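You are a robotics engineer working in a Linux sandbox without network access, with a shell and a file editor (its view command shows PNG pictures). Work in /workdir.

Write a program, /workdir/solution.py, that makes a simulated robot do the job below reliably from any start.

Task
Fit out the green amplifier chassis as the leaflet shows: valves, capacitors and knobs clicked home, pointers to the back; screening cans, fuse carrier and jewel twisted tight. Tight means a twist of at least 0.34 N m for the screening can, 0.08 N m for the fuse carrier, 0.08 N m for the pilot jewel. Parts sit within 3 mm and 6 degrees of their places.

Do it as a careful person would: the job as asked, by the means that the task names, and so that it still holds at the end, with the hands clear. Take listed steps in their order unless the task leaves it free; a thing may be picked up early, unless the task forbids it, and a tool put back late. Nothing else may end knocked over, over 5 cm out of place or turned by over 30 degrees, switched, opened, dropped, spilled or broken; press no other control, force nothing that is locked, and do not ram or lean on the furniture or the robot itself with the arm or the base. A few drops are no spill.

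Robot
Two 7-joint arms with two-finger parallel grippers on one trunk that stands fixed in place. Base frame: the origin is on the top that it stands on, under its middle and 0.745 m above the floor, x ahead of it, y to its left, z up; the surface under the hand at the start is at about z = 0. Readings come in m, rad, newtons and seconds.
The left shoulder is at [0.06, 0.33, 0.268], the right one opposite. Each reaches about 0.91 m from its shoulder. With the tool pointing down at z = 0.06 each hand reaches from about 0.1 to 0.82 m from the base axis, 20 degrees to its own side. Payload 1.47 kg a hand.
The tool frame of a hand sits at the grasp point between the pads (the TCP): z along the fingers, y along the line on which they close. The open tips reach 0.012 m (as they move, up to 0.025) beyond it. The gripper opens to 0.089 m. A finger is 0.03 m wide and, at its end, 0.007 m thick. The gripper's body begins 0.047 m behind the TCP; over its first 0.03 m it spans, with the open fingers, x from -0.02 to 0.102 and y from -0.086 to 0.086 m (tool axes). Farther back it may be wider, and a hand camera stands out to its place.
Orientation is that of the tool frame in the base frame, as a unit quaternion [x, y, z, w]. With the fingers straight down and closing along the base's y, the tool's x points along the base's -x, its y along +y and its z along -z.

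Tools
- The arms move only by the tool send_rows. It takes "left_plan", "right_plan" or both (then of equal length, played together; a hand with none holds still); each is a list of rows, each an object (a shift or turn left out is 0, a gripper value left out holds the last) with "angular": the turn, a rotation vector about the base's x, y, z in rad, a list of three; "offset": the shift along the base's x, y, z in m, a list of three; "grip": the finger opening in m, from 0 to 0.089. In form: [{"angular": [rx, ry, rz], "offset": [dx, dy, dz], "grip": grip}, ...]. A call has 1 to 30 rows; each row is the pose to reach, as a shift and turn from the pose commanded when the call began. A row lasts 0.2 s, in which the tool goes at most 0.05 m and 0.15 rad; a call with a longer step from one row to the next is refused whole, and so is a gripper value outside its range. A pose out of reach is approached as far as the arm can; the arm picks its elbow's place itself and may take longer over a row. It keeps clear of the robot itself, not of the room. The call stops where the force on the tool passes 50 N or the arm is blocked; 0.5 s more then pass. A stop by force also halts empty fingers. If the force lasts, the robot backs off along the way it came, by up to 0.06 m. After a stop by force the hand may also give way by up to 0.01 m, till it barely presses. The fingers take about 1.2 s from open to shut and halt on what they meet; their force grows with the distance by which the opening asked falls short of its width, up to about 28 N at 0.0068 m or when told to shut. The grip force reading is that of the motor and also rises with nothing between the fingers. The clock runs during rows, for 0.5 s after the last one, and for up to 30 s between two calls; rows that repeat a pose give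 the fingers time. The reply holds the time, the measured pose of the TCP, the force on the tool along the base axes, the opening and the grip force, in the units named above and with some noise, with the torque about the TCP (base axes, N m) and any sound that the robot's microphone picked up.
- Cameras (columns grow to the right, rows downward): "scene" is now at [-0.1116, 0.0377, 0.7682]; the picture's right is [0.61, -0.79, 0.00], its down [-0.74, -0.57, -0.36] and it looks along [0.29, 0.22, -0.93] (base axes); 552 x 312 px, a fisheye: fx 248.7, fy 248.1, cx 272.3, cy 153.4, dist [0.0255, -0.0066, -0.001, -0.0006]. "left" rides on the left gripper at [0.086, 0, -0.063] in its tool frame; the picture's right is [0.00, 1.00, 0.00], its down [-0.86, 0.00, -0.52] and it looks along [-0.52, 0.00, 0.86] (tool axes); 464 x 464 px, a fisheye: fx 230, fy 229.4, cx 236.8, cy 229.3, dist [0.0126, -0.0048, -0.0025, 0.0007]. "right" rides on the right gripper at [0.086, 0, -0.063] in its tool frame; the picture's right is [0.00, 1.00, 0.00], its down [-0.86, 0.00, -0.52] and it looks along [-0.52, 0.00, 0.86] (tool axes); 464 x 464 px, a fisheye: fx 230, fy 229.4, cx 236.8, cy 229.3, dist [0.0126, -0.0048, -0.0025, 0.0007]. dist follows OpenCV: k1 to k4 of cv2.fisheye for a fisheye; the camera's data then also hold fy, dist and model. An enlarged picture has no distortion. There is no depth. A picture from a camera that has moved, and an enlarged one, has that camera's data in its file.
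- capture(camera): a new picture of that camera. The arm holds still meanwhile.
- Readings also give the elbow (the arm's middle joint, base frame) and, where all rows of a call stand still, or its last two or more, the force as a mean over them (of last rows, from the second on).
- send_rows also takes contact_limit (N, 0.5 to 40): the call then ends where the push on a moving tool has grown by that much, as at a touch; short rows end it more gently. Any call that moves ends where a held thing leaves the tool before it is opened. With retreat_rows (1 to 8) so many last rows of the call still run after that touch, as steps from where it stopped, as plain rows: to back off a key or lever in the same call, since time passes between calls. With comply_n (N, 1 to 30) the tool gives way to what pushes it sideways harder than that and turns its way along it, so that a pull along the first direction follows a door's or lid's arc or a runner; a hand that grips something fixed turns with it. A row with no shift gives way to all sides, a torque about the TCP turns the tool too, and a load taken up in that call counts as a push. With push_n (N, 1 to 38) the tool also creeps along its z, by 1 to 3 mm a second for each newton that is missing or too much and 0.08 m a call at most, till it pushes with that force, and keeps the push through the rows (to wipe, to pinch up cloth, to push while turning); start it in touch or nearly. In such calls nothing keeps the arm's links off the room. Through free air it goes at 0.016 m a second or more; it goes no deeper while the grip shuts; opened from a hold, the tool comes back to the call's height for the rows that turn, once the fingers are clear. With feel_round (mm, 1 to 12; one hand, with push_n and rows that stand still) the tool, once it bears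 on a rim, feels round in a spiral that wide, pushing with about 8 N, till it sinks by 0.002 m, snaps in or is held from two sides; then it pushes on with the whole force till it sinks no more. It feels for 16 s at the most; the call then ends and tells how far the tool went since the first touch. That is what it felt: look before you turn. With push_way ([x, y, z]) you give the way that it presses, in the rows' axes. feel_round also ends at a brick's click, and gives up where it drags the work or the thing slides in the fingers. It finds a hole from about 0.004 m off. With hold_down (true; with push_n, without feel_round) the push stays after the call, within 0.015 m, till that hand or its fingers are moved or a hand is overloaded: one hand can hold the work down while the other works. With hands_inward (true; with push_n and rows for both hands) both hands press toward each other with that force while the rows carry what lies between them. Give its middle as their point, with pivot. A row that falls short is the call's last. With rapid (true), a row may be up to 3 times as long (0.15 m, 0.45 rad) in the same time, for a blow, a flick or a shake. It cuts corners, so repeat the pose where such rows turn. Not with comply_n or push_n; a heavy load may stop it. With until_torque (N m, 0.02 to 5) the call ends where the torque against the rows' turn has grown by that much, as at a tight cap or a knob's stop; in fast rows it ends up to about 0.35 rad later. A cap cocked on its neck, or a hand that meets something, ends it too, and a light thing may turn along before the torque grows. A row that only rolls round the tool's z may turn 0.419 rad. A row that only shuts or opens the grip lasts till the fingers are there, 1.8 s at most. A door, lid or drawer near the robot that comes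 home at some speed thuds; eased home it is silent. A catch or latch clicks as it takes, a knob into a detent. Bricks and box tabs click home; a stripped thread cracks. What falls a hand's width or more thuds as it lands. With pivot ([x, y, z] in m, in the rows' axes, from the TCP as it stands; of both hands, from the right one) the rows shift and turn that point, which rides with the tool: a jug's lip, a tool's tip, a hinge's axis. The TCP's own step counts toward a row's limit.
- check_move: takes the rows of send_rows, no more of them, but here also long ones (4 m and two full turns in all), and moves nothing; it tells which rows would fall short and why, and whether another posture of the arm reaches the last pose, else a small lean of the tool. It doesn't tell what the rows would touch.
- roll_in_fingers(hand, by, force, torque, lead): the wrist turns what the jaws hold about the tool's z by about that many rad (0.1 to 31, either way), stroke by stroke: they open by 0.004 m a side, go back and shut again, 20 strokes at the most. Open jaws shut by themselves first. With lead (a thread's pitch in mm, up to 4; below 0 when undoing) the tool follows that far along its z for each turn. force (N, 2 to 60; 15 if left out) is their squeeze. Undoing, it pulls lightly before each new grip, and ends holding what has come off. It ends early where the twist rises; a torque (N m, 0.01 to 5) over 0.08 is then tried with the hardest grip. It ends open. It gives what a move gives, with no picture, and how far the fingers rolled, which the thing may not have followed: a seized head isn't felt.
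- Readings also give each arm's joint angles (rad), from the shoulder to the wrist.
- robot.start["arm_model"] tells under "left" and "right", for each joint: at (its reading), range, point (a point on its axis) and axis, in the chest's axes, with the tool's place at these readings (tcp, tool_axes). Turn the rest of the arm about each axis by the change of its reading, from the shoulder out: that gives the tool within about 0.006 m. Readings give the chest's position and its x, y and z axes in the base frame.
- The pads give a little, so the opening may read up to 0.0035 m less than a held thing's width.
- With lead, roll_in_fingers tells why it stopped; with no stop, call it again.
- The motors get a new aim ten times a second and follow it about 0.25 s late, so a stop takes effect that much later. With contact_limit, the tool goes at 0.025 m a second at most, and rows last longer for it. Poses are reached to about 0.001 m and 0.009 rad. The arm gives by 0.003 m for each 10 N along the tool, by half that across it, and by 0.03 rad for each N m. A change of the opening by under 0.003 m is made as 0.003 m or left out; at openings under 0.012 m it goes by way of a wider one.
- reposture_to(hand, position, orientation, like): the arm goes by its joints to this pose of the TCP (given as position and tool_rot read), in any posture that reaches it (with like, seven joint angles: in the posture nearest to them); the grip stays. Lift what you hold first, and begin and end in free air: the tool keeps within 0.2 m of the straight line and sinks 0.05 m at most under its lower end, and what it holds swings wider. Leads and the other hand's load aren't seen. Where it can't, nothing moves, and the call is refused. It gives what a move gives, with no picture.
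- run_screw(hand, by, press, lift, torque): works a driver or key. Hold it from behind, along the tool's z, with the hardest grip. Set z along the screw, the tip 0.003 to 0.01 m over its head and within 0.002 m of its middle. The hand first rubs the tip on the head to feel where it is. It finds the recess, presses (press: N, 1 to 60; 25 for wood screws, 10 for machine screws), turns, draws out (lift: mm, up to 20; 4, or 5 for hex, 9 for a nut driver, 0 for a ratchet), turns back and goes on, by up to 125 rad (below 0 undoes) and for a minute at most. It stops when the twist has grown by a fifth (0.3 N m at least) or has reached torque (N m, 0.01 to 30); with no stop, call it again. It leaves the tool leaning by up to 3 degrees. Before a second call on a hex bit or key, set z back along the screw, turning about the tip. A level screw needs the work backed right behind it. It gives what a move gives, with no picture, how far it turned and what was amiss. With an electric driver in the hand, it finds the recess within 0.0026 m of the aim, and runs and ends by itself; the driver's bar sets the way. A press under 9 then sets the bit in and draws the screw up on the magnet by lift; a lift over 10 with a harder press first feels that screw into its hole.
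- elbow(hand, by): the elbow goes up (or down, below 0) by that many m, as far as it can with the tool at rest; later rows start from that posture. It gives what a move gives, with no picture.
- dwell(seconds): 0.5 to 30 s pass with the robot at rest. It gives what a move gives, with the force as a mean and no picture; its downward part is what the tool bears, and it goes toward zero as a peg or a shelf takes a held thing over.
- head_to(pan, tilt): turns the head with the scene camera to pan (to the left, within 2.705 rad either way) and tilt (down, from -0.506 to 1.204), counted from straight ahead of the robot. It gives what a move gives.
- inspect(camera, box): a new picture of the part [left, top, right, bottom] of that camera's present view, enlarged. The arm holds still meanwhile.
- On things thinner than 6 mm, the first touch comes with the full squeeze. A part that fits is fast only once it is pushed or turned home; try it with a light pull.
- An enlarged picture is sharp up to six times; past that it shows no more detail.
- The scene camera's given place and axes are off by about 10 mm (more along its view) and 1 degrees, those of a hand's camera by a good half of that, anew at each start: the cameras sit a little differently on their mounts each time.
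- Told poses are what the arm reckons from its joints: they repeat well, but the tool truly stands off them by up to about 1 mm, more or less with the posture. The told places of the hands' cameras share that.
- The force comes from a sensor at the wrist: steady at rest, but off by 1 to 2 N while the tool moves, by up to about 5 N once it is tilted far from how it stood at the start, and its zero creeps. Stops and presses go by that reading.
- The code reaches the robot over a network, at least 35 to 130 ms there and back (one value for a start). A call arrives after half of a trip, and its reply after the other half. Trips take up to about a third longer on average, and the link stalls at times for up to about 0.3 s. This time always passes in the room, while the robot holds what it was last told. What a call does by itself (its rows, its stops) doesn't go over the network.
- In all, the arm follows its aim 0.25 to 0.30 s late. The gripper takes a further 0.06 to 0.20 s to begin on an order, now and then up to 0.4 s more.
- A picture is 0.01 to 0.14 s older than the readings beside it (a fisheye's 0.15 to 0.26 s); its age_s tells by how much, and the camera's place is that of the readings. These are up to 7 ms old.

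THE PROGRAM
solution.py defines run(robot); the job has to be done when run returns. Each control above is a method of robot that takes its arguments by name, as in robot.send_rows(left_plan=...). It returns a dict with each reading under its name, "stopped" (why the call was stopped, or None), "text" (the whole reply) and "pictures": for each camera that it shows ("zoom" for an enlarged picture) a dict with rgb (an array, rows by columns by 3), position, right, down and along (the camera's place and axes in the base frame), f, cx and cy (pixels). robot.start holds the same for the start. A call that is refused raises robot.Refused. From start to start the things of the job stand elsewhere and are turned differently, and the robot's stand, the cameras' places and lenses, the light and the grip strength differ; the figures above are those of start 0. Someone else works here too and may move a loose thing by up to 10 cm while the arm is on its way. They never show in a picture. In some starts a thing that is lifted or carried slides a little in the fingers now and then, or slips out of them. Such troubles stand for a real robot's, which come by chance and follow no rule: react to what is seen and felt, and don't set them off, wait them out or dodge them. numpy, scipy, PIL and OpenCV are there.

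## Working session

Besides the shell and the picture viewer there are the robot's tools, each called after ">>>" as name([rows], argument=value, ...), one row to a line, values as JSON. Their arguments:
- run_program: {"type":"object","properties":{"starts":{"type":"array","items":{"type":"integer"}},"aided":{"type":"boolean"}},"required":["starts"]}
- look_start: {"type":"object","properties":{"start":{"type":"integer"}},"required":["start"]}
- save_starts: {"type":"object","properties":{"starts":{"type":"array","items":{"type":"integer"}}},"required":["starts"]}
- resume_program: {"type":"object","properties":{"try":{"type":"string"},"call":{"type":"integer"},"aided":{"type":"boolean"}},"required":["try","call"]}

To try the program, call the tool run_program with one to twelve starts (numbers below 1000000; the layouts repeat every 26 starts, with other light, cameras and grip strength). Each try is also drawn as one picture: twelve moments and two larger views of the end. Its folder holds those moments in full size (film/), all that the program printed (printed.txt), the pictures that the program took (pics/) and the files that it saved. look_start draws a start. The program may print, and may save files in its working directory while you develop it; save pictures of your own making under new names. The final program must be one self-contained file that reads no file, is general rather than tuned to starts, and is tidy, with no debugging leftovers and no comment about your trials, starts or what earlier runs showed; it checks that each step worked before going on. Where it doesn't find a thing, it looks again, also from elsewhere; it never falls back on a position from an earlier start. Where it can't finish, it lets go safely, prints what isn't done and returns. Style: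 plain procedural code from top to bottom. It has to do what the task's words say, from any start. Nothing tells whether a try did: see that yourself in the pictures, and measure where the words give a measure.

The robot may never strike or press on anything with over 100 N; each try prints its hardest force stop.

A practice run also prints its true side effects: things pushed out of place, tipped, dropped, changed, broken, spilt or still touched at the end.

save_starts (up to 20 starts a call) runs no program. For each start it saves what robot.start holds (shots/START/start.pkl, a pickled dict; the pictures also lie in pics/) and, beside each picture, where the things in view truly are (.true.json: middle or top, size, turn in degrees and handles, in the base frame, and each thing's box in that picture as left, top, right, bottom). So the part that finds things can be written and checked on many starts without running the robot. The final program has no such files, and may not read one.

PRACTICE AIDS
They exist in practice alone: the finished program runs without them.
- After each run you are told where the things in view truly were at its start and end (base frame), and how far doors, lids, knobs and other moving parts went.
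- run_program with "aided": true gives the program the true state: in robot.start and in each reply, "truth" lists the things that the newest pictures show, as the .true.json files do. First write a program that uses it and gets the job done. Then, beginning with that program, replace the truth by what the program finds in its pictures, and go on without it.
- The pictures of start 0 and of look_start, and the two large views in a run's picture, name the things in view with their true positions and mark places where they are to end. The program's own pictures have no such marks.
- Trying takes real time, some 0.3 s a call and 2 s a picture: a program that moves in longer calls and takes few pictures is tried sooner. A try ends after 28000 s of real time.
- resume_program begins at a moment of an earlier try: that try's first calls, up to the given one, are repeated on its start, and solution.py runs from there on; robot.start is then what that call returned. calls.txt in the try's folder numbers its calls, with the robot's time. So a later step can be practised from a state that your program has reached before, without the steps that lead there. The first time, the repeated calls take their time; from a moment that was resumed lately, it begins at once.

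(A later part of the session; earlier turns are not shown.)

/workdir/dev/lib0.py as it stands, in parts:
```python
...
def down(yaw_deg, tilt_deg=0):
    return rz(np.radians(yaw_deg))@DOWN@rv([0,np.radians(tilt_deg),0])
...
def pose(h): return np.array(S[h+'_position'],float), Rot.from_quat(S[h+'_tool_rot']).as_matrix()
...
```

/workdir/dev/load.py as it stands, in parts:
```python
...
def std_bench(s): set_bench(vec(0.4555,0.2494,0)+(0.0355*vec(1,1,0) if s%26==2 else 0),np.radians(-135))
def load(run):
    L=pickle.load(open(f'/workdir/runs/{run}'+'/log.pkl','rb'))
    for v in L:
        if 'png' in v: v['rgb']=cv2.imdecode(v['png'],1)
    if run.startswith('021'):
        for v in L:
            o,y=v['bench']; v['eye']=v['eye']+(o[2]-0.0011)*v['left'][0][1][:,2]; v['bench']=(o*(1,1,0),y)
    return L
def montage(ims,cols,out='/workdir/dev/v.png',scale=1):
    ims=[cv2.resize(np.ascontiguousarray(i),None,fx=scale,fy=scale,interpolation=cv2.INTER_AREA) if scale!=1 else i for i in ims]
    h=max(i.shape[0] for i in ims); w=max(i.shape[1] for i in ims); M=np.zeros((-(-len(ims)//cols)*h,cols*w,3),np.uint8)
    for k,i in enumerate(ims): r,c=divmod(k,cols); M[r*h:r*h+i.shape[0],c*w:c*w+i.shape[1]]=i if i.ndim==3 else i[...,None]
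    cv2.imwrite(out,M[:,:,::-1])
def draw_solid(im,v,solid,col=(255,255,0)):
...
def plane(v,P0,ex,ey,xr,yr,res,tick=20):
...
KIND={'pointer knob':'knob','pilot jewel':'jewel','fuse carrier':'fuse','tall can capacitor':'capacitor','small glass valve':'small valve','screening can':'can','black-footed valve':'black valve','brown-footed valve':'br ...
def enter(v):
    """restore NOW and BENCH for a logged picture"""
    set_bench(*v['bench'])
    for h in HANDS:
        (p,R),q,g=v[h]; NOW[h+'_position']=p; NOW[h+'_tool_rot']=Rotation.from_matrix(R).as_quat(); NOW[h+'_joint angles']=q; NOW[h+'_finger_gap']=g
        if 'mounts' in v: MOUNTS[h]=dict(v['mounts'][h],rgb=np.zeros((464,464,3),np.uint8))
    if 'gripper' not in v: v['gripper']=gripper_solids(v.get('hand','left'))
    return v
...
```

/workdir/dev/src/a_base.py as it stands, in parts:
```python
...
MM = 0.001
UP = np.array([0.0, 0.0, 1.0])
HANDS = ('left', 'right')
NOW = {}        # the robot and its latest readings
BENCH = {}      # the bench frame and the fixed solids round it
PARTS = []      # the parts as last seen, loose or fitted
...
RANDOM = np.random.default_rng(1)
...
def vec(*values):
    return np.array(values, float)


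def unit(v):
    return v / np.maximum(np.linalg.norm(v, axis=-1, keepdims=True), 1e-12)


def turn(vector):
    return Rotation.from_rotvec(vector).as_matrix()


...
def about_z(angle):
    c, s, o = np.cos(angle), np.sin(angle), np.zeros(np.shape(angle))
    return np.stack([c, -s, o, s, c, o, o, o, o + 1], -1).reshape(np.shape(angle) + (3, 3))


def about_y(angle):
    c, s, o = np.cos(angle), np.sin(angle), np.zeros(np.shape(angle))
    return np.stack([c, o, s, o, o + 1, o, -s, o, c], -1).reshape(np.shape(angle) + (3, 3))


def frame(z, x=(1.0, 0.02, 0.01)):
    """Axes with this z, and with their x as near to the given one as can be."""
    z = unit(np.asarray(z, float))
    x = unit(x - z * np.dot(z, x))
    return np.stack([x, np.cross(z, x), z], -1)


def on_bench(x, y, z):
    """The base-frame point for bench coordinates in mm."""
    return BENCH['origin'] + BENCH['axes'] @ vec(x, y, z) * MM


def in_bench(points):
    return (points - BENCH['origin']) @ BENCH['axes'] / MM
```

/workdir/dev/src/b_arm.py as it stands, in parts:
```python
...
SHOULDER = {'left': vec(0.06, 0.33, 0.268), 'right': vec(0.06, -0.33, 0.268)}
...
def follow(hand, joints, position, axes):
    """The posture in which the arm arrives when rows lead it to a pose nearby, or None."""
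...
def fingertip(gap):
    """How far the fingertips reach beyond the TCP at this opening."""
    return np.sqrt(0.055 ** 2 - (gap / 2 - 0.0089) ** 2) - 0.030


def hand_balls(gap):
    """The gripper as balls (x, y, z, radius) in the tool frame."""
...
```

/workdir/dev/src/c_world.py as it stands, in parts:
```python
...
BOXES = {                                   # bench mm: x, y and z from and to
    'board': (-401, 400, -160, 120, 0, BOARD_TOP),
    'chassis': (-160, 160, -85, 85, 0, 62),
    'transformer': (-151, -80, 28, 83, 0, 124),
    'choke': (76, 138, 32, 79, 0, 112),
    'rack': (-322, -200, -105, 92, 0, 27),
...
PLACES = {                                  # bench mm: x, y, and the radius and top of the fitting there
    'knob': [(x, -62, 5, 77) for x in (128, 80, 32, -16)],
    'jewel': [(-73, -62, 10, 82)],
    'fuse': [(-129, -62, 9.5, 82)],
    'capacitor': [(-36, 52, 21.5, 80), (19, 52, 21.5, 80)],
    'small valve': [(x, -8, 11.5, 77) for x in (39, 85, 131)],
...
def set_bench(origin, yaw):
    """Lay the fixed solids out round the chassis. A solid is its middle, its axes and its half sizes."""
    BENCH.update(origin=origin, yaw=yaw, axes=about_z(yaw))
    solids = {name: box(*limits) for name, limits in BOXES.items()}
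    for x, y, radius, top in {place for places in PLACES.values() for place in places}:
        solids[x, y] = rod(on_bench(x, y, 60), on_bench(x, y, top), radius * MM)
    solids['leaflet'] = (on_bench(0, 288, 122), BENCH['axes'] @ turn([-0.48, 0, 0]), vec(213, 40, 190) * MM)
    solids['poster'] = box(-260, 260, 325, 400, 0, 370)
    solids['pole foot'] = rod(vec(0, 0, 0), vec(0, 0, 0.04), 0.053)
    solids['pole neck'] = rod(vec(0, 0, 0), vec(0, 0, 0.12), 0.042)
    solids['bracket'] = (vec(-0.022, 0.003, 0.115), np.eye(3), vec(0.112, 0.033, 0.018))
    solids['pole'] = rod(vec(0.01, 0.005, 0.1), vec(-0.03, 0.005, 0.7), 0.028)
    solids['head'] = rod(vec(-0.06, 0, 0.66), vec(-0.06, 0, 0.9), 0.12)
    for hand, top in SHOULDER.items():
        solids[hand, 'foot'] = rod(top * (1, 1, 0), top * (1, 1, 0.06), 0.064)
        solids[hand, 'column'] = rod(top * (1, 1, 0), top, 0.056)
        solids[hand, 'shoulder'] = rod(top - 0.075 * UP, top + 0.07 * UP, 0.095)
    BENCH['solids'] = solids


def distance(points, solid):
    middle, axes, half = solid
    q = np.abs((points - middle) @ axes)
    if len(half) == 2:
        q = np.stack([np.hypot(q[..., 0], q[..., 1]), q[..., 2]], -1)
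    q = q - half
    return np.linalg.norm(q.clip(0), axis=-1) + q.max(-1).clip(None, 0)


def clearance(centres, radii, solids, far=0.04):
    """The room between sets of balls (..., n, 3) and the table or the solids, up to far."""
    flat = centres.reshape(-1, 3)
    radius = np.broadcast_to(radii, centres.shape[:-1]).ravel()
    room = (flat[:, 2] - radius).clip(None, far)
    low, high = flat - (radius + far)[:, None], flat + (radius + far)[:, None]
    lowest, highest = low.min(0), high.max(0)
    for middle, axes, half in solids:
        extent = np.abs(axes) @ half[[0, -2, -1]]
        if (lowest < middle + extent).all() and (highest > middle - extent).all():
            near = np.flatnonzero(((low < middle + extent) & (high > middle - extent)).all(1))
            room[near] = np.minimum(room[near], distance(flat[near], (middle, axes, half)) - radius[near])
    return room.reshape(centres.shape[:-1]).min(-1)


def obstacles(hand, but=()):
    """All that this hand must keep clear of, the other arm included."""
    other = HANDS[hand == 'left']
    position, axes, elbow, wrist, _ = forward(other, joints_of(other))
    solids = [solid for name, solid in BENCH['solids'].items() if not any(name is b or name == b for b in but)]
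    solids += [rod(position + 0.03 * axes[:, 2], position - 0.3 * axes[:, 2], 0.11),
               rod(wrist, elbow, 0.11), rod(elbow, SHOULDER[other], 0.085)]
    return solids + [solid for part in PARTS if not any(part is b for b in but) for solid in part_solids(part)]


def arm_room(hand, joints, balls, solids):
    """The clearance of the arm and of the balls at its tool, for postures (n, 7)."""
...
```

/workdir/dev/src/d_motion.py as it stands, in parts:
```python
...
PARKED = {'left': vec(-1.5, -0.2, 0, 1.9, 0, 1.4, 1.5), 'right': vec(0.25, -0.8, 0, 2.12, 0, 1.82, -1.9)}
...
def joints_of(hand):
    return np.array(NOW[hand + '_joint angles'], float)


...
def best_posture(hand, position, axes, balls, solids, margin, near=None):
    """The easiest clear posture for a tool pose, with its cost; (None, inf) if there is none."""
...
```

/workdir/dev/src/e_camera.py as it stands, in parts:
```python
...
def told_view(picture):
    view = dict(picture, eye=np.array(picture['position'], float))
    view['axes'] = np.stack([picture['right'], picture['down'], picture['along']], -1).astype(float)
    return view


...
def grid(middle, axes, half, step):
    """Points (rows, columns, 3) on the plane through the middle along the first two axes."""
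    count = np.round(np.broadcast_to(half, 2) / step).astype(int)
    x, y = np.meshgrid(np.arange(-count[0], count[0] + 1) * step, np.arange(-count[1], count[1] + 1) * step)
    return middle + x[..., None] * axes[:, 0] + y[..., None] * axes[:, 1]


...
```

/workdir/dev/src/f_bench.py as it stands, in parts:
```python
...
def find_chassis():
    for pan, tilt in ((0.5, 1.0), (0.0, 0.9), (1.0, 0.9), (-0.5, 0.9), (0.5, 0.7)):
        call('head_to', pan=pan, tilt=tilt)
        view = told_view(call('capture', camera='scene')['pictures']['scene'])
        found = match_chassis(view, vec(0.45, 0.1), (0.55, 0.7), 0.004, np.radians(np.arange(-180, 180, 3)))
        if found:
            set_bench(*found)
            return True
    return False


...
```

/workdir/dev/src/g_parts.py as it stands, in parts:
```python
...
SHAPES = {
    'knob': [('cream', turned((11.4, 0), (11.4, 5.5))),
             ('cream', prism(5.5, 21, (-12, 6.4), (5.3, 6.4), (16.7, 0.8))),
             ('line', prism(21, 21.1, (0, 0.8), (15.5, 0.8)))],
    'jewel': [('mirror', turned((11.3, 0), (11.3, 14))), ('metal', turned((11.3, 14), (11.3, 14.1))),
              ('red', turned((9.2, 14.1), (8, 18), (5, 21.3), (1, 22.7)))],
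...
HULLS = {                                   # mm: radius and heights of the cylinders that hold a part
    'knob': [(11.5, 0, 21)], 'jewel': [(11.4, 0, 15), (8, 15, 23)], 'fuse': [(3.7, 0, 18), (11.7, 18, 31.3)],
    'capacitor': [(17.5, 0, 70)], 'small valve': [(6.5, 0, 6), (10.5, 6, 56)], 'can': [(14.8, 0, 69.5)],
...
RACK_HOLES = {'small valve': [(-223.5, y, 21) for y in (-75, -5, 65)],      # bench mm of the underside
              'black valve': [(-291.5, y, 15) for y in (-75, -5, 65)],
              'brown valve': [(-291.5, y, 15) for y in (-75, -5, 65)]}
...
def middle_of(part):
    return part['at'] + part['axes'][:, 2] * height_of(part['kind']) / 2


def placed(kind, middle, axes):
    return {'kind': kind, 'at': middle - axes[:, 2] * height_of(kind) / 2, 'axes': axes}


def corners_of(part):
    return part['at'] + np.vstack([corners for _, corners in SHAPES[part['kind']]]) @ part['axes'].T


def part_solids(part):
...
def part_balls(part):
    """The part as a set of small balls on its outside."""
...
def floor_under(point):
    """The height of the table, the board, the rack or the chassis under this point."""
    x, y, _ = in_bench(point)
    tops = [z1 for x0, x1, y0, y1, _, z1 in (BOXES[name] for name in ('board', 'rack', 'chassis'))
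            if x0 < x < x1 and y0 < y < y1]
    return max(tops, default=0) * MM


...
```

```bash
cd /workdir; cat > dev/t3.py <<'E'
exec(open('/workdir/dev/load.py').read())
from collections import Counter
for s in (0,4,6,14,21,24,11,2):
    L=load('021_start%d'%s); T=L[0]['things']
    print(s,dict(Counter(t['name'] for t in T)), Counter(v['tag'] for v in L))
    print(set(t['name'] for v in L for t in v['truth']))
E
python3 dev/t3.py; ls runs/021_start4; cat runs/021_start4/printed.txt | head -20
```

```text
0 {'brown-footed valve': 1, 'black-footed valve': 2, 'small glass valve': 3, 'screening can': 3, 'tall can capacitor': 2, 'pointer knob': 4, 'fuse carrier': 1, 'pilot jewel': 1} Counter({'close': 33, 'tile': 32, 'wide': 8})
{'brown-footed valve', 'pointer knob', 'pilot jewel', 'fuse carrier', 'black-footed valve', 'small glass valve', 'screening can', 'tall can capacitor'}
4 {'brown-footed valve': 1, 'black-footed valve': 2, 'small glass valve': 3, 'screening can': 3, 'tall can capacitor': 2, 'pointer knob': 4, 'fuse carrier': 1} Counter({'tile': 32, 'close': 31, 'wide': 8})
{'brown-footed valve', 'pointer knob', 'fuse carrier', 'black-footed valve', 'small glass valve', 'screening can', 'tall can capacitor'}
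6 {'brown-footed valve': 1, 'black-footed valve': 2, 'small glass valve': 3, 'screening can': 3, 'tall can capacitor': 2, 'pointer knob': 4, 'fuse carrier': 1, 'pilot jewel': 1} Counter({'tile': 32, 'close': 32, 'wide': 8})
{'brown-footed valve', 'pointer knob', 'pilot jewel', 'fuse carrier', 'black-footed valve', 'small glass valve', 'screening can', 'tall can capacitor'}
14 {'brown-footed valve': 1, 'black-footed valve': 2, 'small glass valve': 3, 'screening can': 3, 'tall can capacitor': 2, 'pointer knob': 4, 'fuse carrier': 1} Counter({'tile': 32, 'close': 30, 'wide': 8})
{'brown-footed valve', 'pointer knob', 'fuse carrier', 'black-footed valve', 'small glass valve', 'screening can', 'tall can capacitor'}
21 {'brown-footed valve': 1, 'black-footed valve': 2, 'small glass valve': 3, 'screening can': 3, 'tall can capacitor': 2, 'pointer knob': 4, 'fuse carrier': 1} Counter({'tile': 32, 'close': 31, 'wide': 8})
{'brown-footed valve', 'pointer knob', 'fuse carrier', 'black-footed valve', 'small glass valve', 'screening can', 'tall can capacitor'}
24 {'brown-footed valve': 1, 'black-footed valve': 2, 'small glass valve': 3, 'screening can': 3, 'tall can capacitor': 2, 'pointer knob': 4, 'fuse carrier': 1} Counter({'tile': 32, 'close': 29, 'wide': 8})
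{'brown-footed valve', 'pointer knob', 'fuse carrier', 'black-footed valve', 'small glass valve', 'screening can', 'tall can capacitor'}
11 {'brown-footed valve': 1, 'black-footed valve': 2, 'small glass valve': 3, 'screening can': 3, 'tall can capacitor': 2, 'pointer knob': 4, 'fuse carrier': 1} Counter({'tile': 32, 'close': 30, 'wide': 8})
{'brown-footed valve', 'pointer knob', 'fuse carrier', 'black-footed valve', 'small glass valve', 'screening can', 'tall can capacitor'}
2 {'brown-footed valve': 1, 'black-footed valve': 2, 'small glass valve': 3, 'screening can': 3, 'tall can capacitor': 2, 'pointer knob': 4, 'fuse carrier': 1, 'pilot jewel': 1} Counter({'tile': 32, 'close': 29, 'wide': 8})
{'brown-footed valve', 'pointer knob', 'pilot jewel', 'fuse carrier', 'black-footed valve', 'small glass valve', 'screening can', 'tall can capacitor'}
calls.txt
film
film.png
log.pkl
pics
printed.txt
solution.py
left True [454.8 249.3  -2.5] -135.07 [2.3 1.4 5.7] 31
right False [454.8 249.3  -2.5] -135.07 [0. 0. 0.] 52
16 []
no view brown-footed valve [0.822 0.273 0.016]
```

```bash
cd /workdir; cat > dev/src/i_plan.py <<'E'
# ---------------------------------------------------------------- planning

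ZONES = {                                   # mm: the stretch of a part's axis that the pads may hold
    'knob': (7, 21), 'jewel': (0, 14), 'fuse': (18, 31), 'capacitor': (2, 69), 'small valve': (10, 48),
    'can': (0, 69), 'black valve': (42, 78), 'brown valve': (42, 78),
}
SEATED = {                                  # bench mm: the height of a fitted part's underside
    'knob': 65, 'jewel': 65, 'fuse': 64, 'capacitor': 63, 'small valve': 70, 'can': 64, 'black valve': 64,
    'brown valve': 64,
}


def wary_balls(gap):
    """The gripper with a margin: a slight one at the fingers and a wider one behind them."""
    balls = hand_balls(gap)
    balls[:, 3] += np.where(balls[:, 2] > -0.025, 0.0012, 0.005)
    return balls


def room_for(positions, axes, balls, solids):
    """The clearance of the balls for tool poses."""
    return clearance(positions[..., None, :] + balls[:, :3] @ np.swapaxes(axes, -1, -2), balls[:, 3], solids, 0.012)


def in_tool(part, position, axes):
    return {'kind': part['kind'], 'at': (part['at'] - position) @ axes, 'axes': axes.T @ part['axes']}


def in_base(held, position, axes):
    return {'kind': held['kind'], 'at': position + axes @ held['at'], 'axes': axes @ held['axes']}


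def lean_of(held):
    """The angle about the closing direction by which the tool is off a straight grip from the part's top."""
    return np.arctan2(-held['axes'][0, 2], -held['axes'][2, 2])


def spins_of(part):
    """The directions round the part's axis in which the fingers may close on it."""
    axes = part['axes']
    if abs(axes[2, 2]) < 0.8:
        return np.arctan2(axes[2, 1], axes[2, 0]) + np.add.outer((0, np.pi), (0, 0.25, -0.25, 0.5, -0.5)).ravel()
    return np.arange(0, 24, 12 if part['kind'] == 'knob' else 1) * np.pi / 12


def grips_of(hand, part):
    """The ways to take a part that leave the gripper room, the surest first."""
    kind, (low, high) = part['kind'], np.array(ZONES[part['kind']]) * MM
    ledge = kind in ('knob', 'black valve', 'brown valve') and part['axes'][2, 2] > -0.8
    corners = np.vstack([corners for _, corners in SHAPES[kind]])
    corners = corners[corners[:, 2] >= low * ledge]
    line = np.arange(-0.02, 0.11, MM)
    zone, grips = (line >= low) & (line <= high), []
    along, beyond = (a.reshape(-1, 1) for a in np.meshgrid(np.arange(low - 0.01, high + 0.01, 0.002),
                                                           vec(-7, -4.5, -2, 0, 2, 4, 6, 9) * MM))
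    for spin in spins_of(part):
        spun, across = part['axes'] @ about_z(spin), corners @ about_z(spin)[:, 1]
        for lean in np.radians(np.arange(-172.5, 181, 7.5)):
            axes, sin, cos = spun @ about_y(np.pi - lean), np.sin(lean), np.cos(lean)
            if axes[2, 2] > -0.45:
                continue
            aside = beyond * np.sign(round(sin, 3))
            under = ((np.abs(aside * cos - (line - along) * sin) < 0.013)
                     & (np.abs(aside * sin + (line - along) * cos - 0.02) < 0.018))
            hold = (under & zone).sum(1)
            centre = (under & zone) @ line / hold.clip(1)
            cost = 6 / hold.clip(1) + 8 * np.abs(centre - (low + 2 * high) / 3) - 10 * np.abs(beyond[:, 0]) * 0
            cost += np.where((hold < 5) | (ledge & (under & (line < low)).any(1)), np.inf, 0)
            cost += 2 * max(0, axes[2, 2] + 0.72) + 0.8 * abs(axes[2, 1]) + 5 * np.abs(beyond[:, 0] - 0.004 * abs(sin))
            tips = np.c_[aside, np.full(len(aside), (across.max() + across.min()) / 2), along][np.isfinite(cost)]
            if len(tips):
                grips.append({'axes': axes, 'lean': lean, 'width': np.ptp(across), 'cost': cost[np.isfinite(cost)],
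                              'position': part['at'] + tips @ spun.T - fingertip(np.ptp(across)) * axes[:, 2]})
    return grips
E
```

```text
(no output)
```

```bash
cd /workdir; cat > dev/src/i_plan.py <<'E'
# ---------------------------------------------------------------- planning

ZONES = {                                   # mm: the stretch of a part's axis that the pads may hold
    'knob': (7, 21), 'jewel': (0, 14), 'fuse': (18, 31), 'capacitor': (2, 69), 'small valve': (10, 48),
    'can': (0, 69), 'black valve': (42, 78), 'brown valve': (42, 78),
}
SEATED = {                                  # bench mm: the height of a fitted part's underside
    'knob': 65, 'jewel': 65, 'fuse': 64, 'capacitor': 63, 'small valve': 70, 'can': 64, 'black valve': 64,
    'brown valve': 64,
}
LET_GO = 0.009                              # how much wider than a part the fingers open to release it


def wary_balls(gap):
    """The gripper with a margin: a slight one at the fingers and a wider one behind them."""
    balls = hand_balls(gap)
    balls[:, 3] += np.where(balls[:, 2] > -0.025, 0.0012, 0.005)
    return balls


def room_for(positions, axes, balls, solids):
    """The clearance of balls in the tool frame, for tool poses."""
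    return clearance(positions[..., None, :] + balls[:, :3] @ np.swapaxes(axes, -1, -2), balls[:, 3], solids, 0.015)


def in_tool(part, position, axes):
    return {'kind': part['kind'], 'at': (part['at'] - position) @ axes, 'axes': axes.T @ part['axes']}


def in_base(held, position, axes):
    return {'kind': held['kind'], 'at': position + axes @ held['at'], 'axes': axes @ held['axes']}


def tool_for(held, part):
    """The tool pose that puts the held part into this pose."""
    axes = part['axes'] @ held['axes'].T
    return part['at'] - axes @ held['at'], axes


def spins_of(part):
    """The directions round the part's axis in which the fingers may close on it."""
    axes = part['axes']
    if abs(axes[2, 2]) < 0.8:
        return np.arctan2(axes[2, 1], axes[2, 0]) + np.add.outer((0, np.pi), (0, 0.25, -0.25, 0.5, -0.5)).ravel()
    return np.arange(0, 24, 12 if part['kind'] == 'knob' else 1) * np.pi / 12


def pad_places(part, lean):
    """Where the fingertips may lie, across and along the part's axis, for a tool that is this far off a
    straight grip from the part's top; and what each place costs."""
    low, high = np.array(ZONES[part['kind']]) * MM
    along, beyond = (a.reshape(-1, 1) for a in np.meshgrid(np.arange(low - 0.012, high + 0.012, 0.002),
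                                                           vec(-7, -4.5, -2, 0, 2, 4, 6, 9) * MM))
    line, sin, cos = np.arange(-0.02, 0.11, MM), np.sin(lean), np.cos(lean)
    across = beyond * np.sign(round(sin, 3))
    under = ((np.abs(across * cos - (line - along) * sin) < 0.013)
             & (np.abs(across * sin + (line - along) * cos + 0.02 * np.sign(1) * 0 - 0.02) < 0.018))
    held = under & (line >= low) & (line <= high)
    length = held.sum(1)
    cost = (8 / length.clip(1) + 8 * np.abs(held @ line / length.clip(1) - (low + 2 * high) / 3)
            + 10 * np.abs(beyond[:, 0] - 0.006 * abs(sin)))
    good = (length >= 5) & ~(has_ledge(part) & (under & (line < low)).any(1))
    return across[good, 0], along[good, 0], cost[good]


def has_ledge(part):
    """Whether the part is wider below the stretch that the pads may hold."""
    return part['kind'] in ('knob', 'black valve', 'brown valve') and part['axes'][2, 2] > -0.8


def grips_of(hand, part, leans, solids):
    """The ways to take a part that leave the gripper room."""
    corners = np.vstack([corners for _, corners in SHAPES[part['kind']]])
    corners, grips = corners[corners[:, 2] >= ZONES[part['kind']][0] * MM * has_ledge(part)], []
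    for lean in leans:
        across, along, costs = pad_places(part, lean)
        for spin in spins_of(part):
            spun, reach = part['axes'] @ about_z(spin), corners @ about_z(spin)[:, 1]
            axes, width = spun @ about_y(np.pi - lean), np.ptp(reach)
            if axes[2, 2] > -0.45 or not len(costs):
                continue
            tips = np.c_[across, np.full(len(along), reach.min() + width / 2), along]
            positions = part['at'] + tips @ spun.T - fingertip(width) * axes[:, 2]
            shut = room_for(positions, axes, wary_balls(width), solids)
            room = np.array([np.minimum(shut, room_for(positions, axes, wary_balls(width + more), solids + part_solids(part)))
                             for more in (0.016, 0.007)])
            cost = np.where(room > 0, costs + [[0], [0.5]] - 60 * room.clip(None, 0.003), np.inf)
            cost += 2 * max(0, axes[2, 2] + 0.72) + 1.2 * abs(axes[2, 1])
            for level in np.unique(along // 0.006):
                wide, k = np.unravel_index(np.where(along // 0.006 == level, cost, np.inf).argmin(), cost.shape)
                if along[k] // 0.006 == level and np.isfinite(cost[wide, k]):
                    grips.append({'position': positions[k], 'axes': axes, 'lean': lean, 'spin': spin, 'width': width,
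                                  'open': width + (0.016, 0.007)[wide], 'cost': cost[wide, k]})
    return grips


def way_in(hand, position, axes, balls, solids, backs, carried=np.zeros((0, 4))):
    """The posture from which the tool can slide to a pose, the step back to there, and the cost; or None."""
    joints, cost = best_posture(hand, position, axes, balls[:3], solids, 0.008, joints_of(hand))
    for back in backs if joints is not None else ():
        start = follow(hand, joints, position + back, axes)
        if (start is not None and arm_room(hand, start[None], np.vstack([balls, carried]), solids)[0] > 0.008
                and room_for(position + np.linspace(0, 1, 12)[:, None] * back, axes, balls, solids).min() > 0):
            return {'position': position, 'axes': axes, 'joints': start, 'back': back, 'cost': 0.3 * cost}
    return None


def way_to_put(hand, held, width, goals, solids):
    """The best way to bring the held part down into one of the goal poses, or None."""
    if not goals:
        return None
    positions, axes = (np.array(values) for values in zip(*[tool_for(held, goal) for goal in goals]))
    balls = np.vstack([wary_balls(width), wary_balls(width + LET_GO)])
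    room = room_for(positions, axes, balls, solids)
    costs, ways = vec(*[goal['cost'] for goal in goals]) - 80 * room.clip(None, 0.01), []
    for k in [k for k in np.argsort(costs) if room[k] > 0][:60]:
        if len(ways) >= 4 and costs[k] > min(way['cost'] for way in ways):
            break
        way = way_in(hand, positions[k], axes[k], balls, solids, np.outer((0.03, 0.05, 0.08, 0.11), UP), part_balls(held))
        if way:
            ways.append(dict(way, goal=goals[k], cost=way['cost'] + costs[k]))
    return min(ways, key=lambda way: way['cost'], default=None)


def seats(kind, place):
    """The poses that a part may have in its place."""
    yaws = [BENCH['yaw'] + np.pi / 2] if kind == 'knob' else np.arange(24) * np.pi / 12
    return [{'kind': kind, 'at': on_bench(*place[:2], SEATED[kind]), 'axes': about_z(yaw), 'cost': 0} for yaw in yaws]


def free_spots(hand, part):
    """A few roomy, level spots within easy reach, where the part can be put down."""
    spots = grid(on_bench(0, -70, 0), BENCH['axes'], (0.44, 0.2), 0.02).reshape(-1, 3)
    spots[:, 2] = [floor_under(spot) for spot in spots]
    beyond_edge = np.abs(distance(spots * (1, 1, 0) + 0.006 * UP, BENCH['solids']['board'])) 
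    x, y, _ = in_bench(spots).T
    x0, x1, y0, y1 = BOXES['board'][:4]
    to_edge = np.abs(np.maximum(np.abs(x - (x0 + x1) / 2) - (x1 - x0) / 2, np.abs(y - (y0 + y1) / 2) - (y1 - y0) / 2)) * MM
    solids = obstacles(hand, [part, 'board'])
    room = np.min([distance(spots + 0.012 * UP, solid) for solid in solids], 0)
    cost = (4 * np.abs(np.linalg.norm((spots - SHOULDER[hand])[:, :2], axis=1) - 0.42) - 15 * room.clip(None, 0.11)
            + 0.7 * np.linalg.norm(spots - part['at'], axis=1) + 0.2 * RANDOM.random(len(spots)))
    cost[(room < 0.05) | (to_edge < 0.042)] = np.inf
    found = []
    while len(found) < 4 and np.isfinite(cost.min()):
        found.append((spots[cost.argmin()], cost.min()))
        cost[np.linalg.norm(spots - found[-1][0], axis=1) < 0.07] = np.inf
    return [(spot, cost - found[0][1]) for spot, cost in found]


def rests(hand, held, spots):
    """Poses in which the held part may be left so that it is easier to fit: standing, if it can stand,
    or lying with its top towards the arm."""
    kind, goals = held['kind'], []
    lean = np.arctan2(-held['axes'][0, 2], -held['axes'][2, 2])
    tilts = {np.sign(lean) * np.pi / 2: 2.0}
    if kind in ('knob', 'jewel', 'capacitor', 'can'):
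        tilts[0] = 0
    if kind == 'knob':
        tilts.update({np.sign(lean) * 0.2: 0.15, np.sign(lean) * 0.4: 0.5})
    for tilt, cost in tilts.items():
        for yaw in np.arange(16) * np.pi / 8:
            tool = about_z(yaw) @ about_y(np.pi - lean + tilt)
            goal = placed(kind, np.zeros(3), tool @ held['axes'])
            for spot, more in spots if tool[2, 2] < -0.45 else ():
                facing = goal['axes'][:, 2] @ unit((SHOULDER[hand] - spot) * (1, 1, 0)) if abs(tilt) > 1 else 1
                if facing > -0.2:
                    goals.append(dict(goal, at=goal['at'] + spot - corners_of(goal)[:, 2].min() * UP,
                                      cost=cost + more + 0.5 * (1 - facing) + 2 * max(0, tool[2, 2] + 0.72)))
    return goals


def plan(hand, part, leans, goals_for, lean_cost, but=()):
    """The best grip on a part from which it can be brought into one of its goal poses, or None."""
    solids = obstacles(hand, [part, *but])
    grips = sorted(grips_of(hand, part, leans, solids), key=lambda grip: grip['cost'] + lean_cost * abs(grip['lean']))
    unreachable, hopeless, plans = set(), set(), []
    for grip in grips:
        held, turned_so = in_tool(part, grip['position'], grip['axes']), (grip['lean'], grip['spin'])
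        held_so = (*np.round(held['at'] / MM), grip['lean'], grip['spin'] * (part['kind'] == 'knob'))
        if turned_so in unreachable or held_so in hopeless:
            continue
        along = -0.07 * grip['axes'][:, 2]
        pick = way_in(hand, grip['position'], grip['axes'], wary_balls(grip['open']), solids + part_solids(part),
                      [0.07 * unit(UP + unit(along)), along, 0.07 * UP, along * (1, 1, 0.4)])
        put = pick and way_to_put(hand, held, grip['width'], goals_for(held), solids)
        if put:
            plans.append({**grip, **pick, 'cost': grip['cost'] + lean_cost * abs(grip['lean']) + pick['cost'] + put['cost'],
                          'put': put})
            unreachable.add(turned_so)
        elif pick:
            hopeless.add(held_so)
        else:
            unreachable.add(turned_so)
        if len(plans) >= 10:
            break
    return min(plans, key=lambda found: found['cost'], default=None)


def plan_fit(hand, part, place):
    most = 0 if part['kind'] == 'knob' else 60
    return plan(hand, part, np.radians(np.arange(-most, most + 1, 7.5)), lambda held: seats(part['kind'], place), 0.8)


def plan_rest(hand, part):
    spots = free_spots(hand, part)
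    for leans in (np.arange(-82.5, 83, 7.5), np.r_[90:181:15, -165:-89:15]):
        found = plan(hand, part, np.radians(leans), lambda held: rests(hand, held, spots), 0.8)
        if found:
            return found
    return None
E
sed -i "s/'knob': \[(11.5, 0, 21)\], 'jewel'/'knob': [(11.5, 0, 5.5), (6, 5.5, 21)], 'jewel'/" dev/src/g_parts.py
cat > dev/lay.py <<'E'
def layout(s,flip=0):
    """true parts of a layout; heading of leaning ones guessed; flip: reverse polarity"""
    al={}
    for c in ['scene','right','left']:
        for t in json.load(open(f'/workdir/shots/{s}/pics/000_{c}.true.json'))['things']: al[(t['name'],tuple(t['centre']))]=t
    std_bench(s); out=[]
    for t in al.values():
        kind=KIND.get(t['name'])
        if kind in (None,'small valve'): continue
        c=vec(*t['centre']); tilt=np.radians(t['tilt']); yaw=np.radians(t['yaw'])
        if t['tilt']<25 or t['tilt']>170: axes=about_z(yaw+np.pi/2)@about_y(tilt)
        elif kind=='knob': axes=about_z(yaw+np.pi*flip)@(turn([1.75,0,0])@about_z(-0.37) if t['tilt']<104 else turn([1.87,0,0]))
        else:
            h=yaw+np.pi/2
            if abs(t['tilt']-90)>3:
                x,y,_=in_bench(c); d=vec(np.sign(x),0,0) if abs(abs(x)-400)<abs(abs(y+20)-140) else vec(0,np.sign(y+20),0)
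                d=BENCH['axes']@d; hs=yaw+np.arange(4)*np.pi/2; h=hs[np.argmin([np.cos(a)*d[0]+np.sin(a)*d[1] for a in hs])]+(np.pi if t['tilt']>90 else 0)
            axes=about_z(h)@about_y(tilt)
            if flip: axes=axes@about_y(np.pi)
        p=placed(kind,c-(axes[:,0]*0.0023 if kind=='knob' else 0),axes)
        if abs(t['tilt']-90)<3 and kind!='knob': p['at']=p['at']+UP*(floor_under(c)-corners_of(p)[:,2].min()) if abs(floor_under(c)-corners_of(p)[:,2].min())<0.003 else p['at']
        out.append(p)
    out+=[dict(kind='small valve',at=on_bench(*h),axes=np.eye(3)) for h in RACK_HOLES['small valve']]
    return out
ORDER=['knob','jewel','fuse','capacitor','small valve','can','black valve','brown valve']
E
cat > dev/t4.py <<'E'
exec(open('/workdir/dev/load.py').read()); exec(open('/workdir/dev/lay.py').read())
v=enter(load('021_start0')[0])
for h in HANDS: NOW[h+'_joint angles']=PARKED[h]
hand='left'
for s in [int(a) for a in sys.argv[2:]] or range(26):
    PARTS[:]=layout(s,int(sys.argv[1])); line=[]; t0=time.time()
    for kind in ORDER:
        for place in PLACES[kind]:
            loose=[p for p in PARTS if p['kind']==kind and not p.get('fitted')]
            if not loose: continue
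            part=loose[0]; txt=kind[:3]+':'
            for step in range(4):
                f=plan_fit(hand,part,place)
                if f: txt+='F%d(%.1f)'%(np.degrees(f['lean']),f['cost']); part.update(f['put']['goal'],fitted=True); break
                f=plan_rest(hand,part)
                if not f: txt+='!!NONE %s %s'%((middle_of(part)*1000).round(),part['axes'][:,2].round(1)); part.update(seats(kind,place)[0],fitted=True); break
                g=f['put']['goal']; txt+='%s%d(%.1f)>'%('L' if abs(g['axes'][2,2])<0.5 else 'S',np.degrees(f['lean']),f['cost'])
                part.update(g)
                if g['axes'][2,2]>0.5: part.update(axes=frame(UP,g['axes'][:,0]),at=vec(*g['at'][:2],floor_under(g['at'])))
            line.append(txt)
    print(s,'%.0fs'%(time.time()-t0),' '.join(l for l in line if 'F0' not in l[:8] or '!!' in l),flush=True)
E
timeout 500 python3 dev/t4.py 0 0 1 2
```

```text
0 60s kno:L67(3.9)>S45(1.9)>F0(0.3) kno:S-7(0.5)>F0(0.3) kno:S-14(1.2)>F0(0.3) kno:L75(3.6)>S45(1.9)>F0(0.3) fus:F59(1.6) cap:L82(3.1)>F45(0.6) cap:L-82(3.1)>F-52(0.6) can:!!NONE [593. 180.  21.] [-0.8  0.6  0.2] can:F-52(1.0) can:L135(6.1)>F45(1.1) bla:F45(1.2) bla:F-59(0.3) bro:F45(0.4)
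1 48s kno:L82(3.5)>S45(1.9)>F0(0.2) fus:L82(3.6)>F59(1.4) cap:L82(3.9)>F59(0.6) cap:F29(0.2) can:F52(1.4) can:F-52(1.0) can:L67(3.2)>F59(1.0) bla:F52(0.4) bla:F59(0.6) bro:F45(0.6)
2 47s kno:L67(4.6)>S29(1.8)>F0(0.2) fus:!!NONE [192.  56.  24.] [0.8 0.6 0. ] cap:F37(0.3) cap:F45(1.6) sma:F-7(-0.0) can:F52(1.1) can:F-52(1.2) can:L105(4.2)>F59(1.0) bla:F-7(-0.4) bla:F45(0.3) bro:!!NONE [843. 646.  16.] [ 0.7 -0.7 -0. ]
```

```bash
cd /workdir; python3 -m cProfile -s tottime dev/t4.py 0 1 2>&1 | head -30; ls runs/019_start3/pics | head -30; grep -n "leaflet" dev/*.py | head
```

```text
1 57s kno:L82(3.5)>S45(1.9)>F0(0.2) fus:L82(3.6)>F52(1.4) cap:L82(3.9)>F59(0.6) cap:F29(0.2) can:F52(1.4) can:F-52(1.0) can:L67(3.2)>F59(1.0) bla:F52(0.4) bla:F59(0.6) bro:F45(0.6)
         14269390 function calls (14253154 primitive calls) in 58.191 seconds

   Ordered by: internal time

   ncalls  tottime  percall  cumtime  percall filename:lineno(function)
  1522328   26.074    0.000   26.074    0.000 {method 'reduce' of 'numpy.ufunc' objects}
     9845   15.696    0.002   51.177    0.005 <string>:236(clearance)
   155030    4.658    0.000   17.820    0.000 <string>:227(distance)
   168235    1.121    0.000    4.259    0.000 _linalg.py:2623(norm)
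   330734    0.994    0.000    0.998    0.000 _methods.py:98(_clip)
   199996    0.949    0.000    1.128    0.000 shape_base.py:380(stack)
     7538    0.896    0.000   48.757    0.006 <string>:1017(room_for)
       26    0.450    0.017   47.936    1.844 <string>:1067(grips_of)
  1122520    0.401    0.000   12.784    0.000 {method 'all' of 'numpy.ndarray' objects}
   154685    0.378    0.000    0.378    0.000 {method 'nonzero' of 'numpy.ndarray' objects}
    58620    0.339    0.000    0.853    0.000 <string>:44(about_z)
       73    0.306    0.004    0.306    0.004 {imdecode}
    19616    0.259    0.000    0.349    0.000 _index_tricks_impl.py:344(__getitem__)
  1132766    0.253    0.000   12.397    0.000 _methods.py:66(_all)
    10755    0.252    0.000    1.374    0.000 <string>:80(forward)
    40509    0.218    0.000    0.549    0.000 <string>:49(about_y)
   154685    0.194    0.000    0.951    0.000 numeric.py:680(flatnonzero)
   144584    0.190    0.000    0.190    0.000 {built-in method numpy.array}
     1111    0.177    0.000    0.538    0.000 <string>:95(postures)
     7168    0.163    0.000    0.328    0.000 <string>:149(hand_balls)
    10612    0.151    0.000    0.200    0.000 _stride_tricks_impl.py:340(_broadcast_to)
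   330734    0.141    0.000    1.139    0.000 {method 'clip' of 'numpy.ndarray' objects}
     5121    0.132    0.000    0.433    0.000 <string>:40(turn_between)
     1407    0.131    0.000    1.478    0.001 <string>:130(follow)
000_left.json
000_left.png
000_right.json
000_right.png
000_scene.json
000_scene.png
002_scene.json
002_scene.png
007_left.json
007_left.png
008_zoom.json
008_zoom.png
009_zoom.json
009_zoom.png
012_zoom.json
012_zoom.png
013_zoom.json
013_zoom.png
017_zoom.json
017_zoom.png
018_zoom.json
018_zoom.png
021_zoom.json
021_zoom.png
025_zoom.json
025_zoom.png
026_zoom.json
026_zoom.png
030_zoom.json
030_zoom.png
```

```bash
cd /workdir; python3 - <<'E'
import re
p='dev/src/c_world.py'; s=open(p).read()
a=s.index('def distance('); b=s.index('def obstacles(')
s=s[:a]+'''def distance(points, solid):
    middle, axes, half = solid
    x, y, z = np.abs(axes.T @ (points - middle).T)
    x, y = (x - half[0], y - half[1]) if len(half) == 3 else (np.hypot(x, y) - half[0], -1.0)
    z = z - half[-1]
    outside = np.sqrt(np.maximum(x, 0) ** 2 + np.maximum(y, 0) ** 2 + np.maximum(z, 0) ** 2)
    return outside + np.minimum(np.maximum(np.maximum(x, y), z), 0)


def clearance(centres, radii, solids, far=0.04):
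    """The room between sets of balls (..., n, 3) and the table or the solids, up to far."""
    flat = centres.reshape(-1, 3)
    radius = np.broadcast_to(radii, centres.shape[:-1]).ravel()
    room = np.minimum(flat[:, 2] - radius, far)
    low, high = (np.ascontiguousarray(flat.T) + side * (radius + far) for side in (-1, 1))
    middles, axes, halves = (np.array(values) for values in zip(*[(m, a, (h[0], h[-2], h[-1])) for m, a, h in solids]))
    extents = (np.abs(axes) * halves[:, None]).sum(-1)
    starts, ends = middles - extents, middles + extents
    for k in np.flatnonzero(((low.min(1) < ends) & (high.max(1) > starts)).all(1)):
        near = np.flatnonzero(((low < ends[k, :, None]) & (high > starts[k, :, None])).all(0))
        if len(near):
            room[near] = np.minimum(room[near], distance(flat[near], solids[k]) - radius[near])
    return room.reshape(centres.shape[:-1]).min(-1)


'''+s[b:]
s=s.replace("""    solids['leaflet'] = (on_bench(0, 288, 122), BENCH['axes'] @ turn([-0.48, 0, 0]), vec(213, 40, 190) * MM)
""","""    solids['leaflet'] = (on_bench(0, 259, 141), BENCH['axes'] @ turn([-0.48, 0, 0]), vec(213, 5, 165) * MM)
""")
open(p,'w').write(s)
E
cat > dev/t5.py <<'E'
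exec(open('/workdir/dev/load.py').read())
ims=[]
for s in (0,24,2):
    L=load('021_start%d'%s); W=[v for v in L if v['tag']=='wide']
    for k in (1,4):
        v=enter(W[k]); im=cv2.resize(v['rgb'],None,fx=1.5,fy=1.5,interpolation=cv2.INTER_CUBIC); w=dict(v,f=v['f']*1.5,fy=v['fy']*1.5,cx=v['cx']*1.5+.25,cy=v['cy']*1.5+.25)
        for n in ('leaflet','poster'): draw_solid(im,w,BENCH['solids'][n],(255,255,0) if n=='leaflet' else (0,255,255))
        ims.append(im)
montage(ims,3)
E
python3 dev/t5.py
```

```text
(no output)
```

View /workdir/dev/v.png

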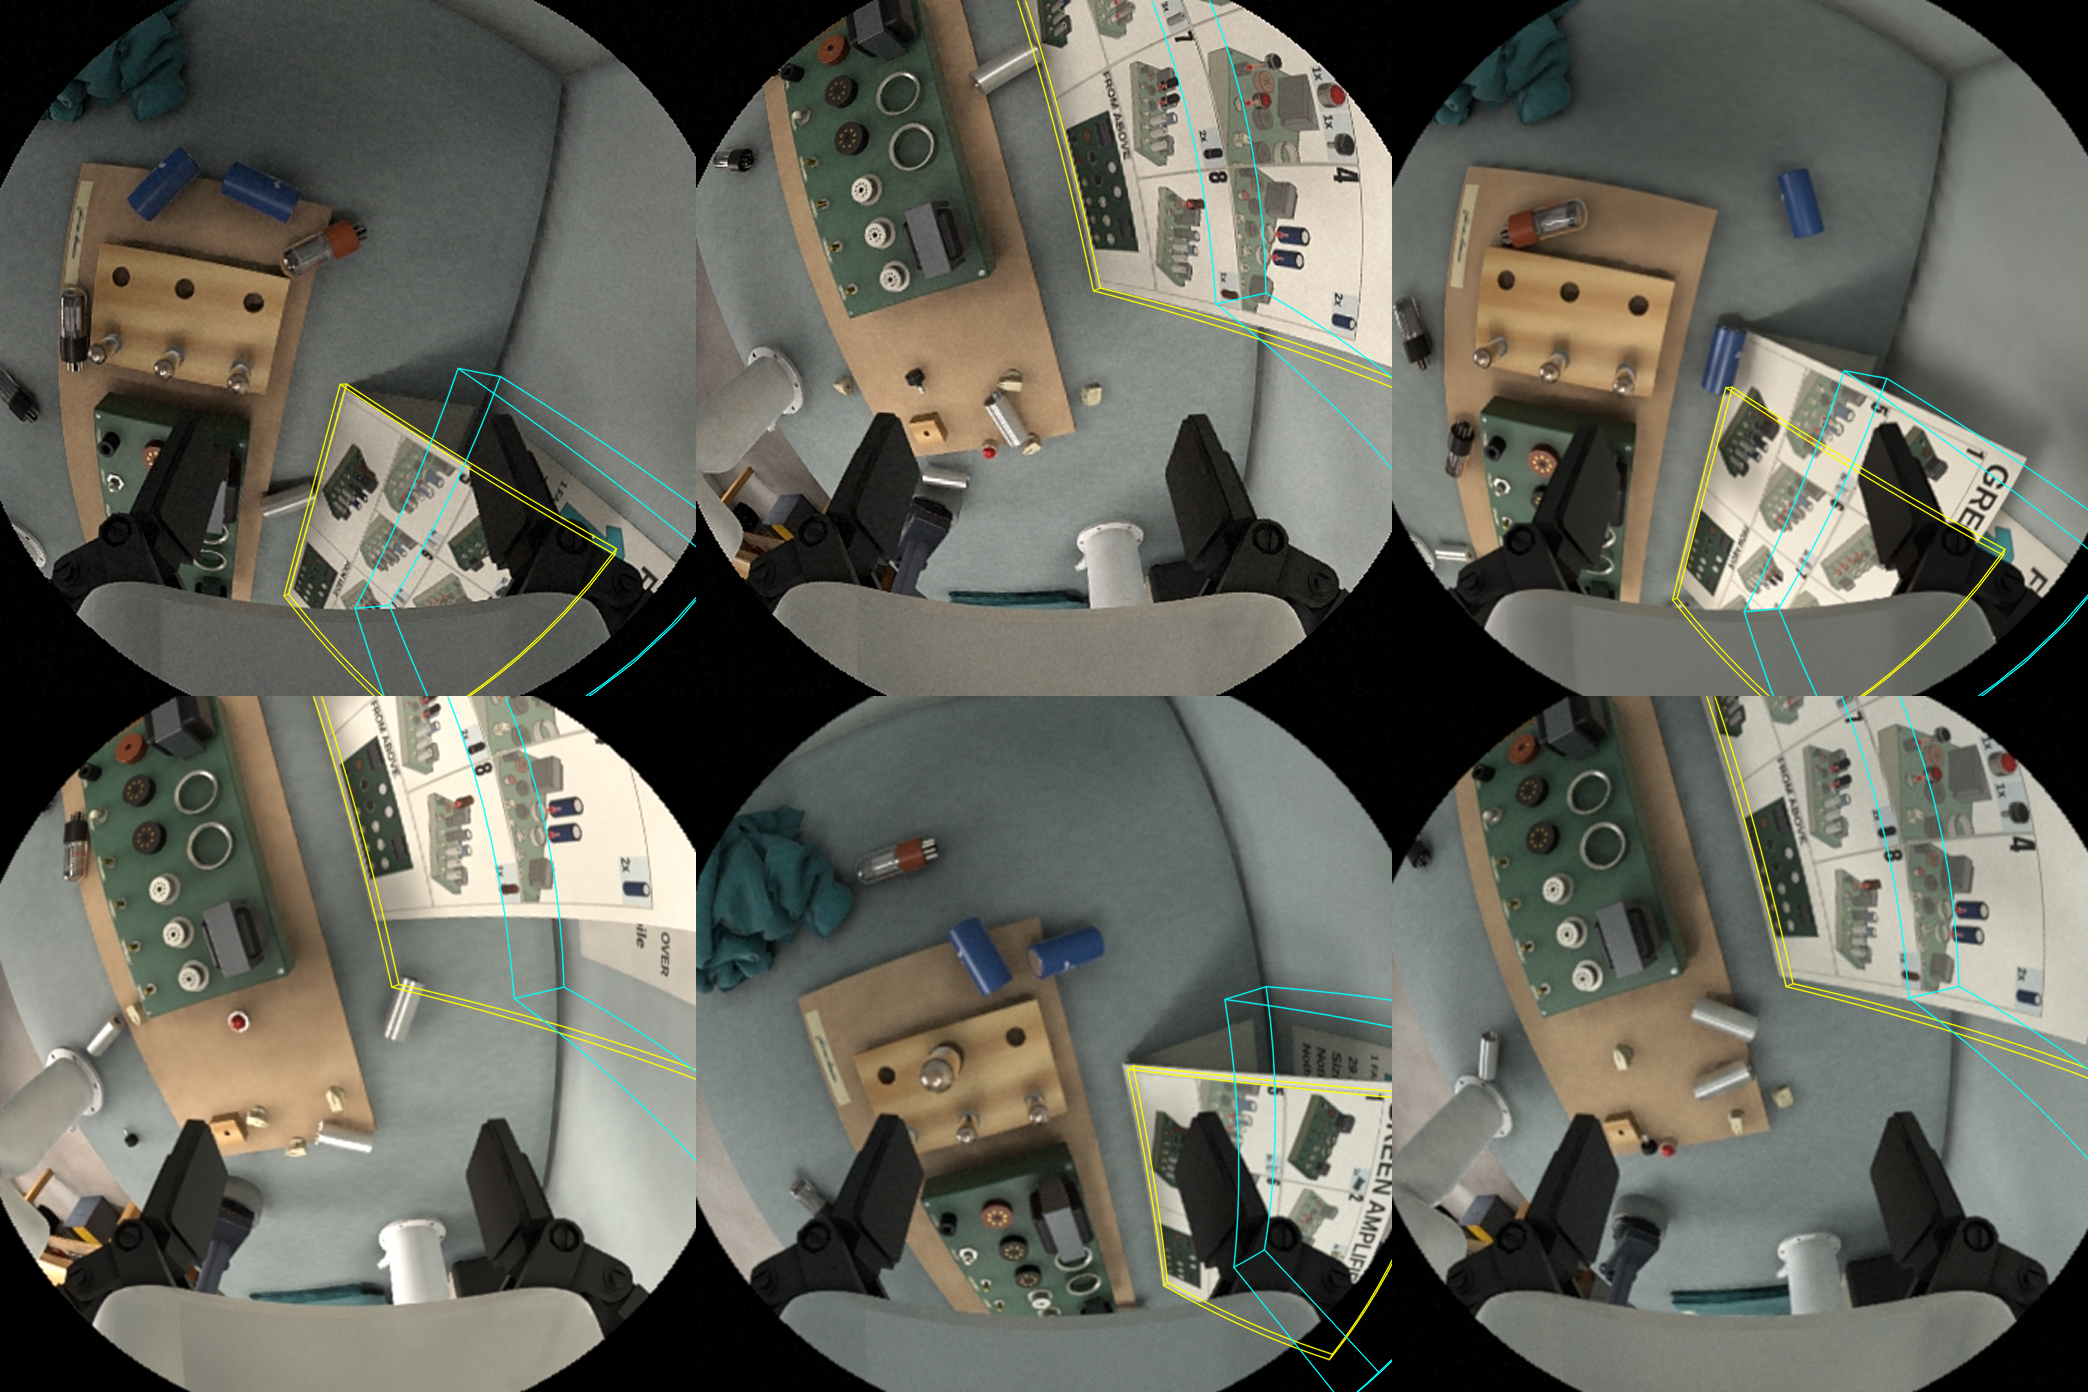

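```bash
cd /workdir; cat > dev/t5.py <<'E'
exec(open('/workdir/dev/load.py').read())
ims=[]
for s in range(26):
    S=pickle.load(open(f'/workdir/shots/{s}/start.pkl','rb')); std_bench(s)
    v=told_view(S['pictures']['scene'])
    im=plane(v,(0,0,0),(1,0,0),(0,1,0),(-420,420),(-200,420),2.2,100)
    for x in (-210,210): cv2.circle(im,(int((x+420)/2.2),int((420-183)/2.2)),3,(255,0,0),-1)
    cv2.putText(im,str(s),(330,270),0,0.8,(255,255,0),2)
    ims.append(im)
montage(ims,5)
E
python3 dev/t5.py
```

```text
(no output)
```

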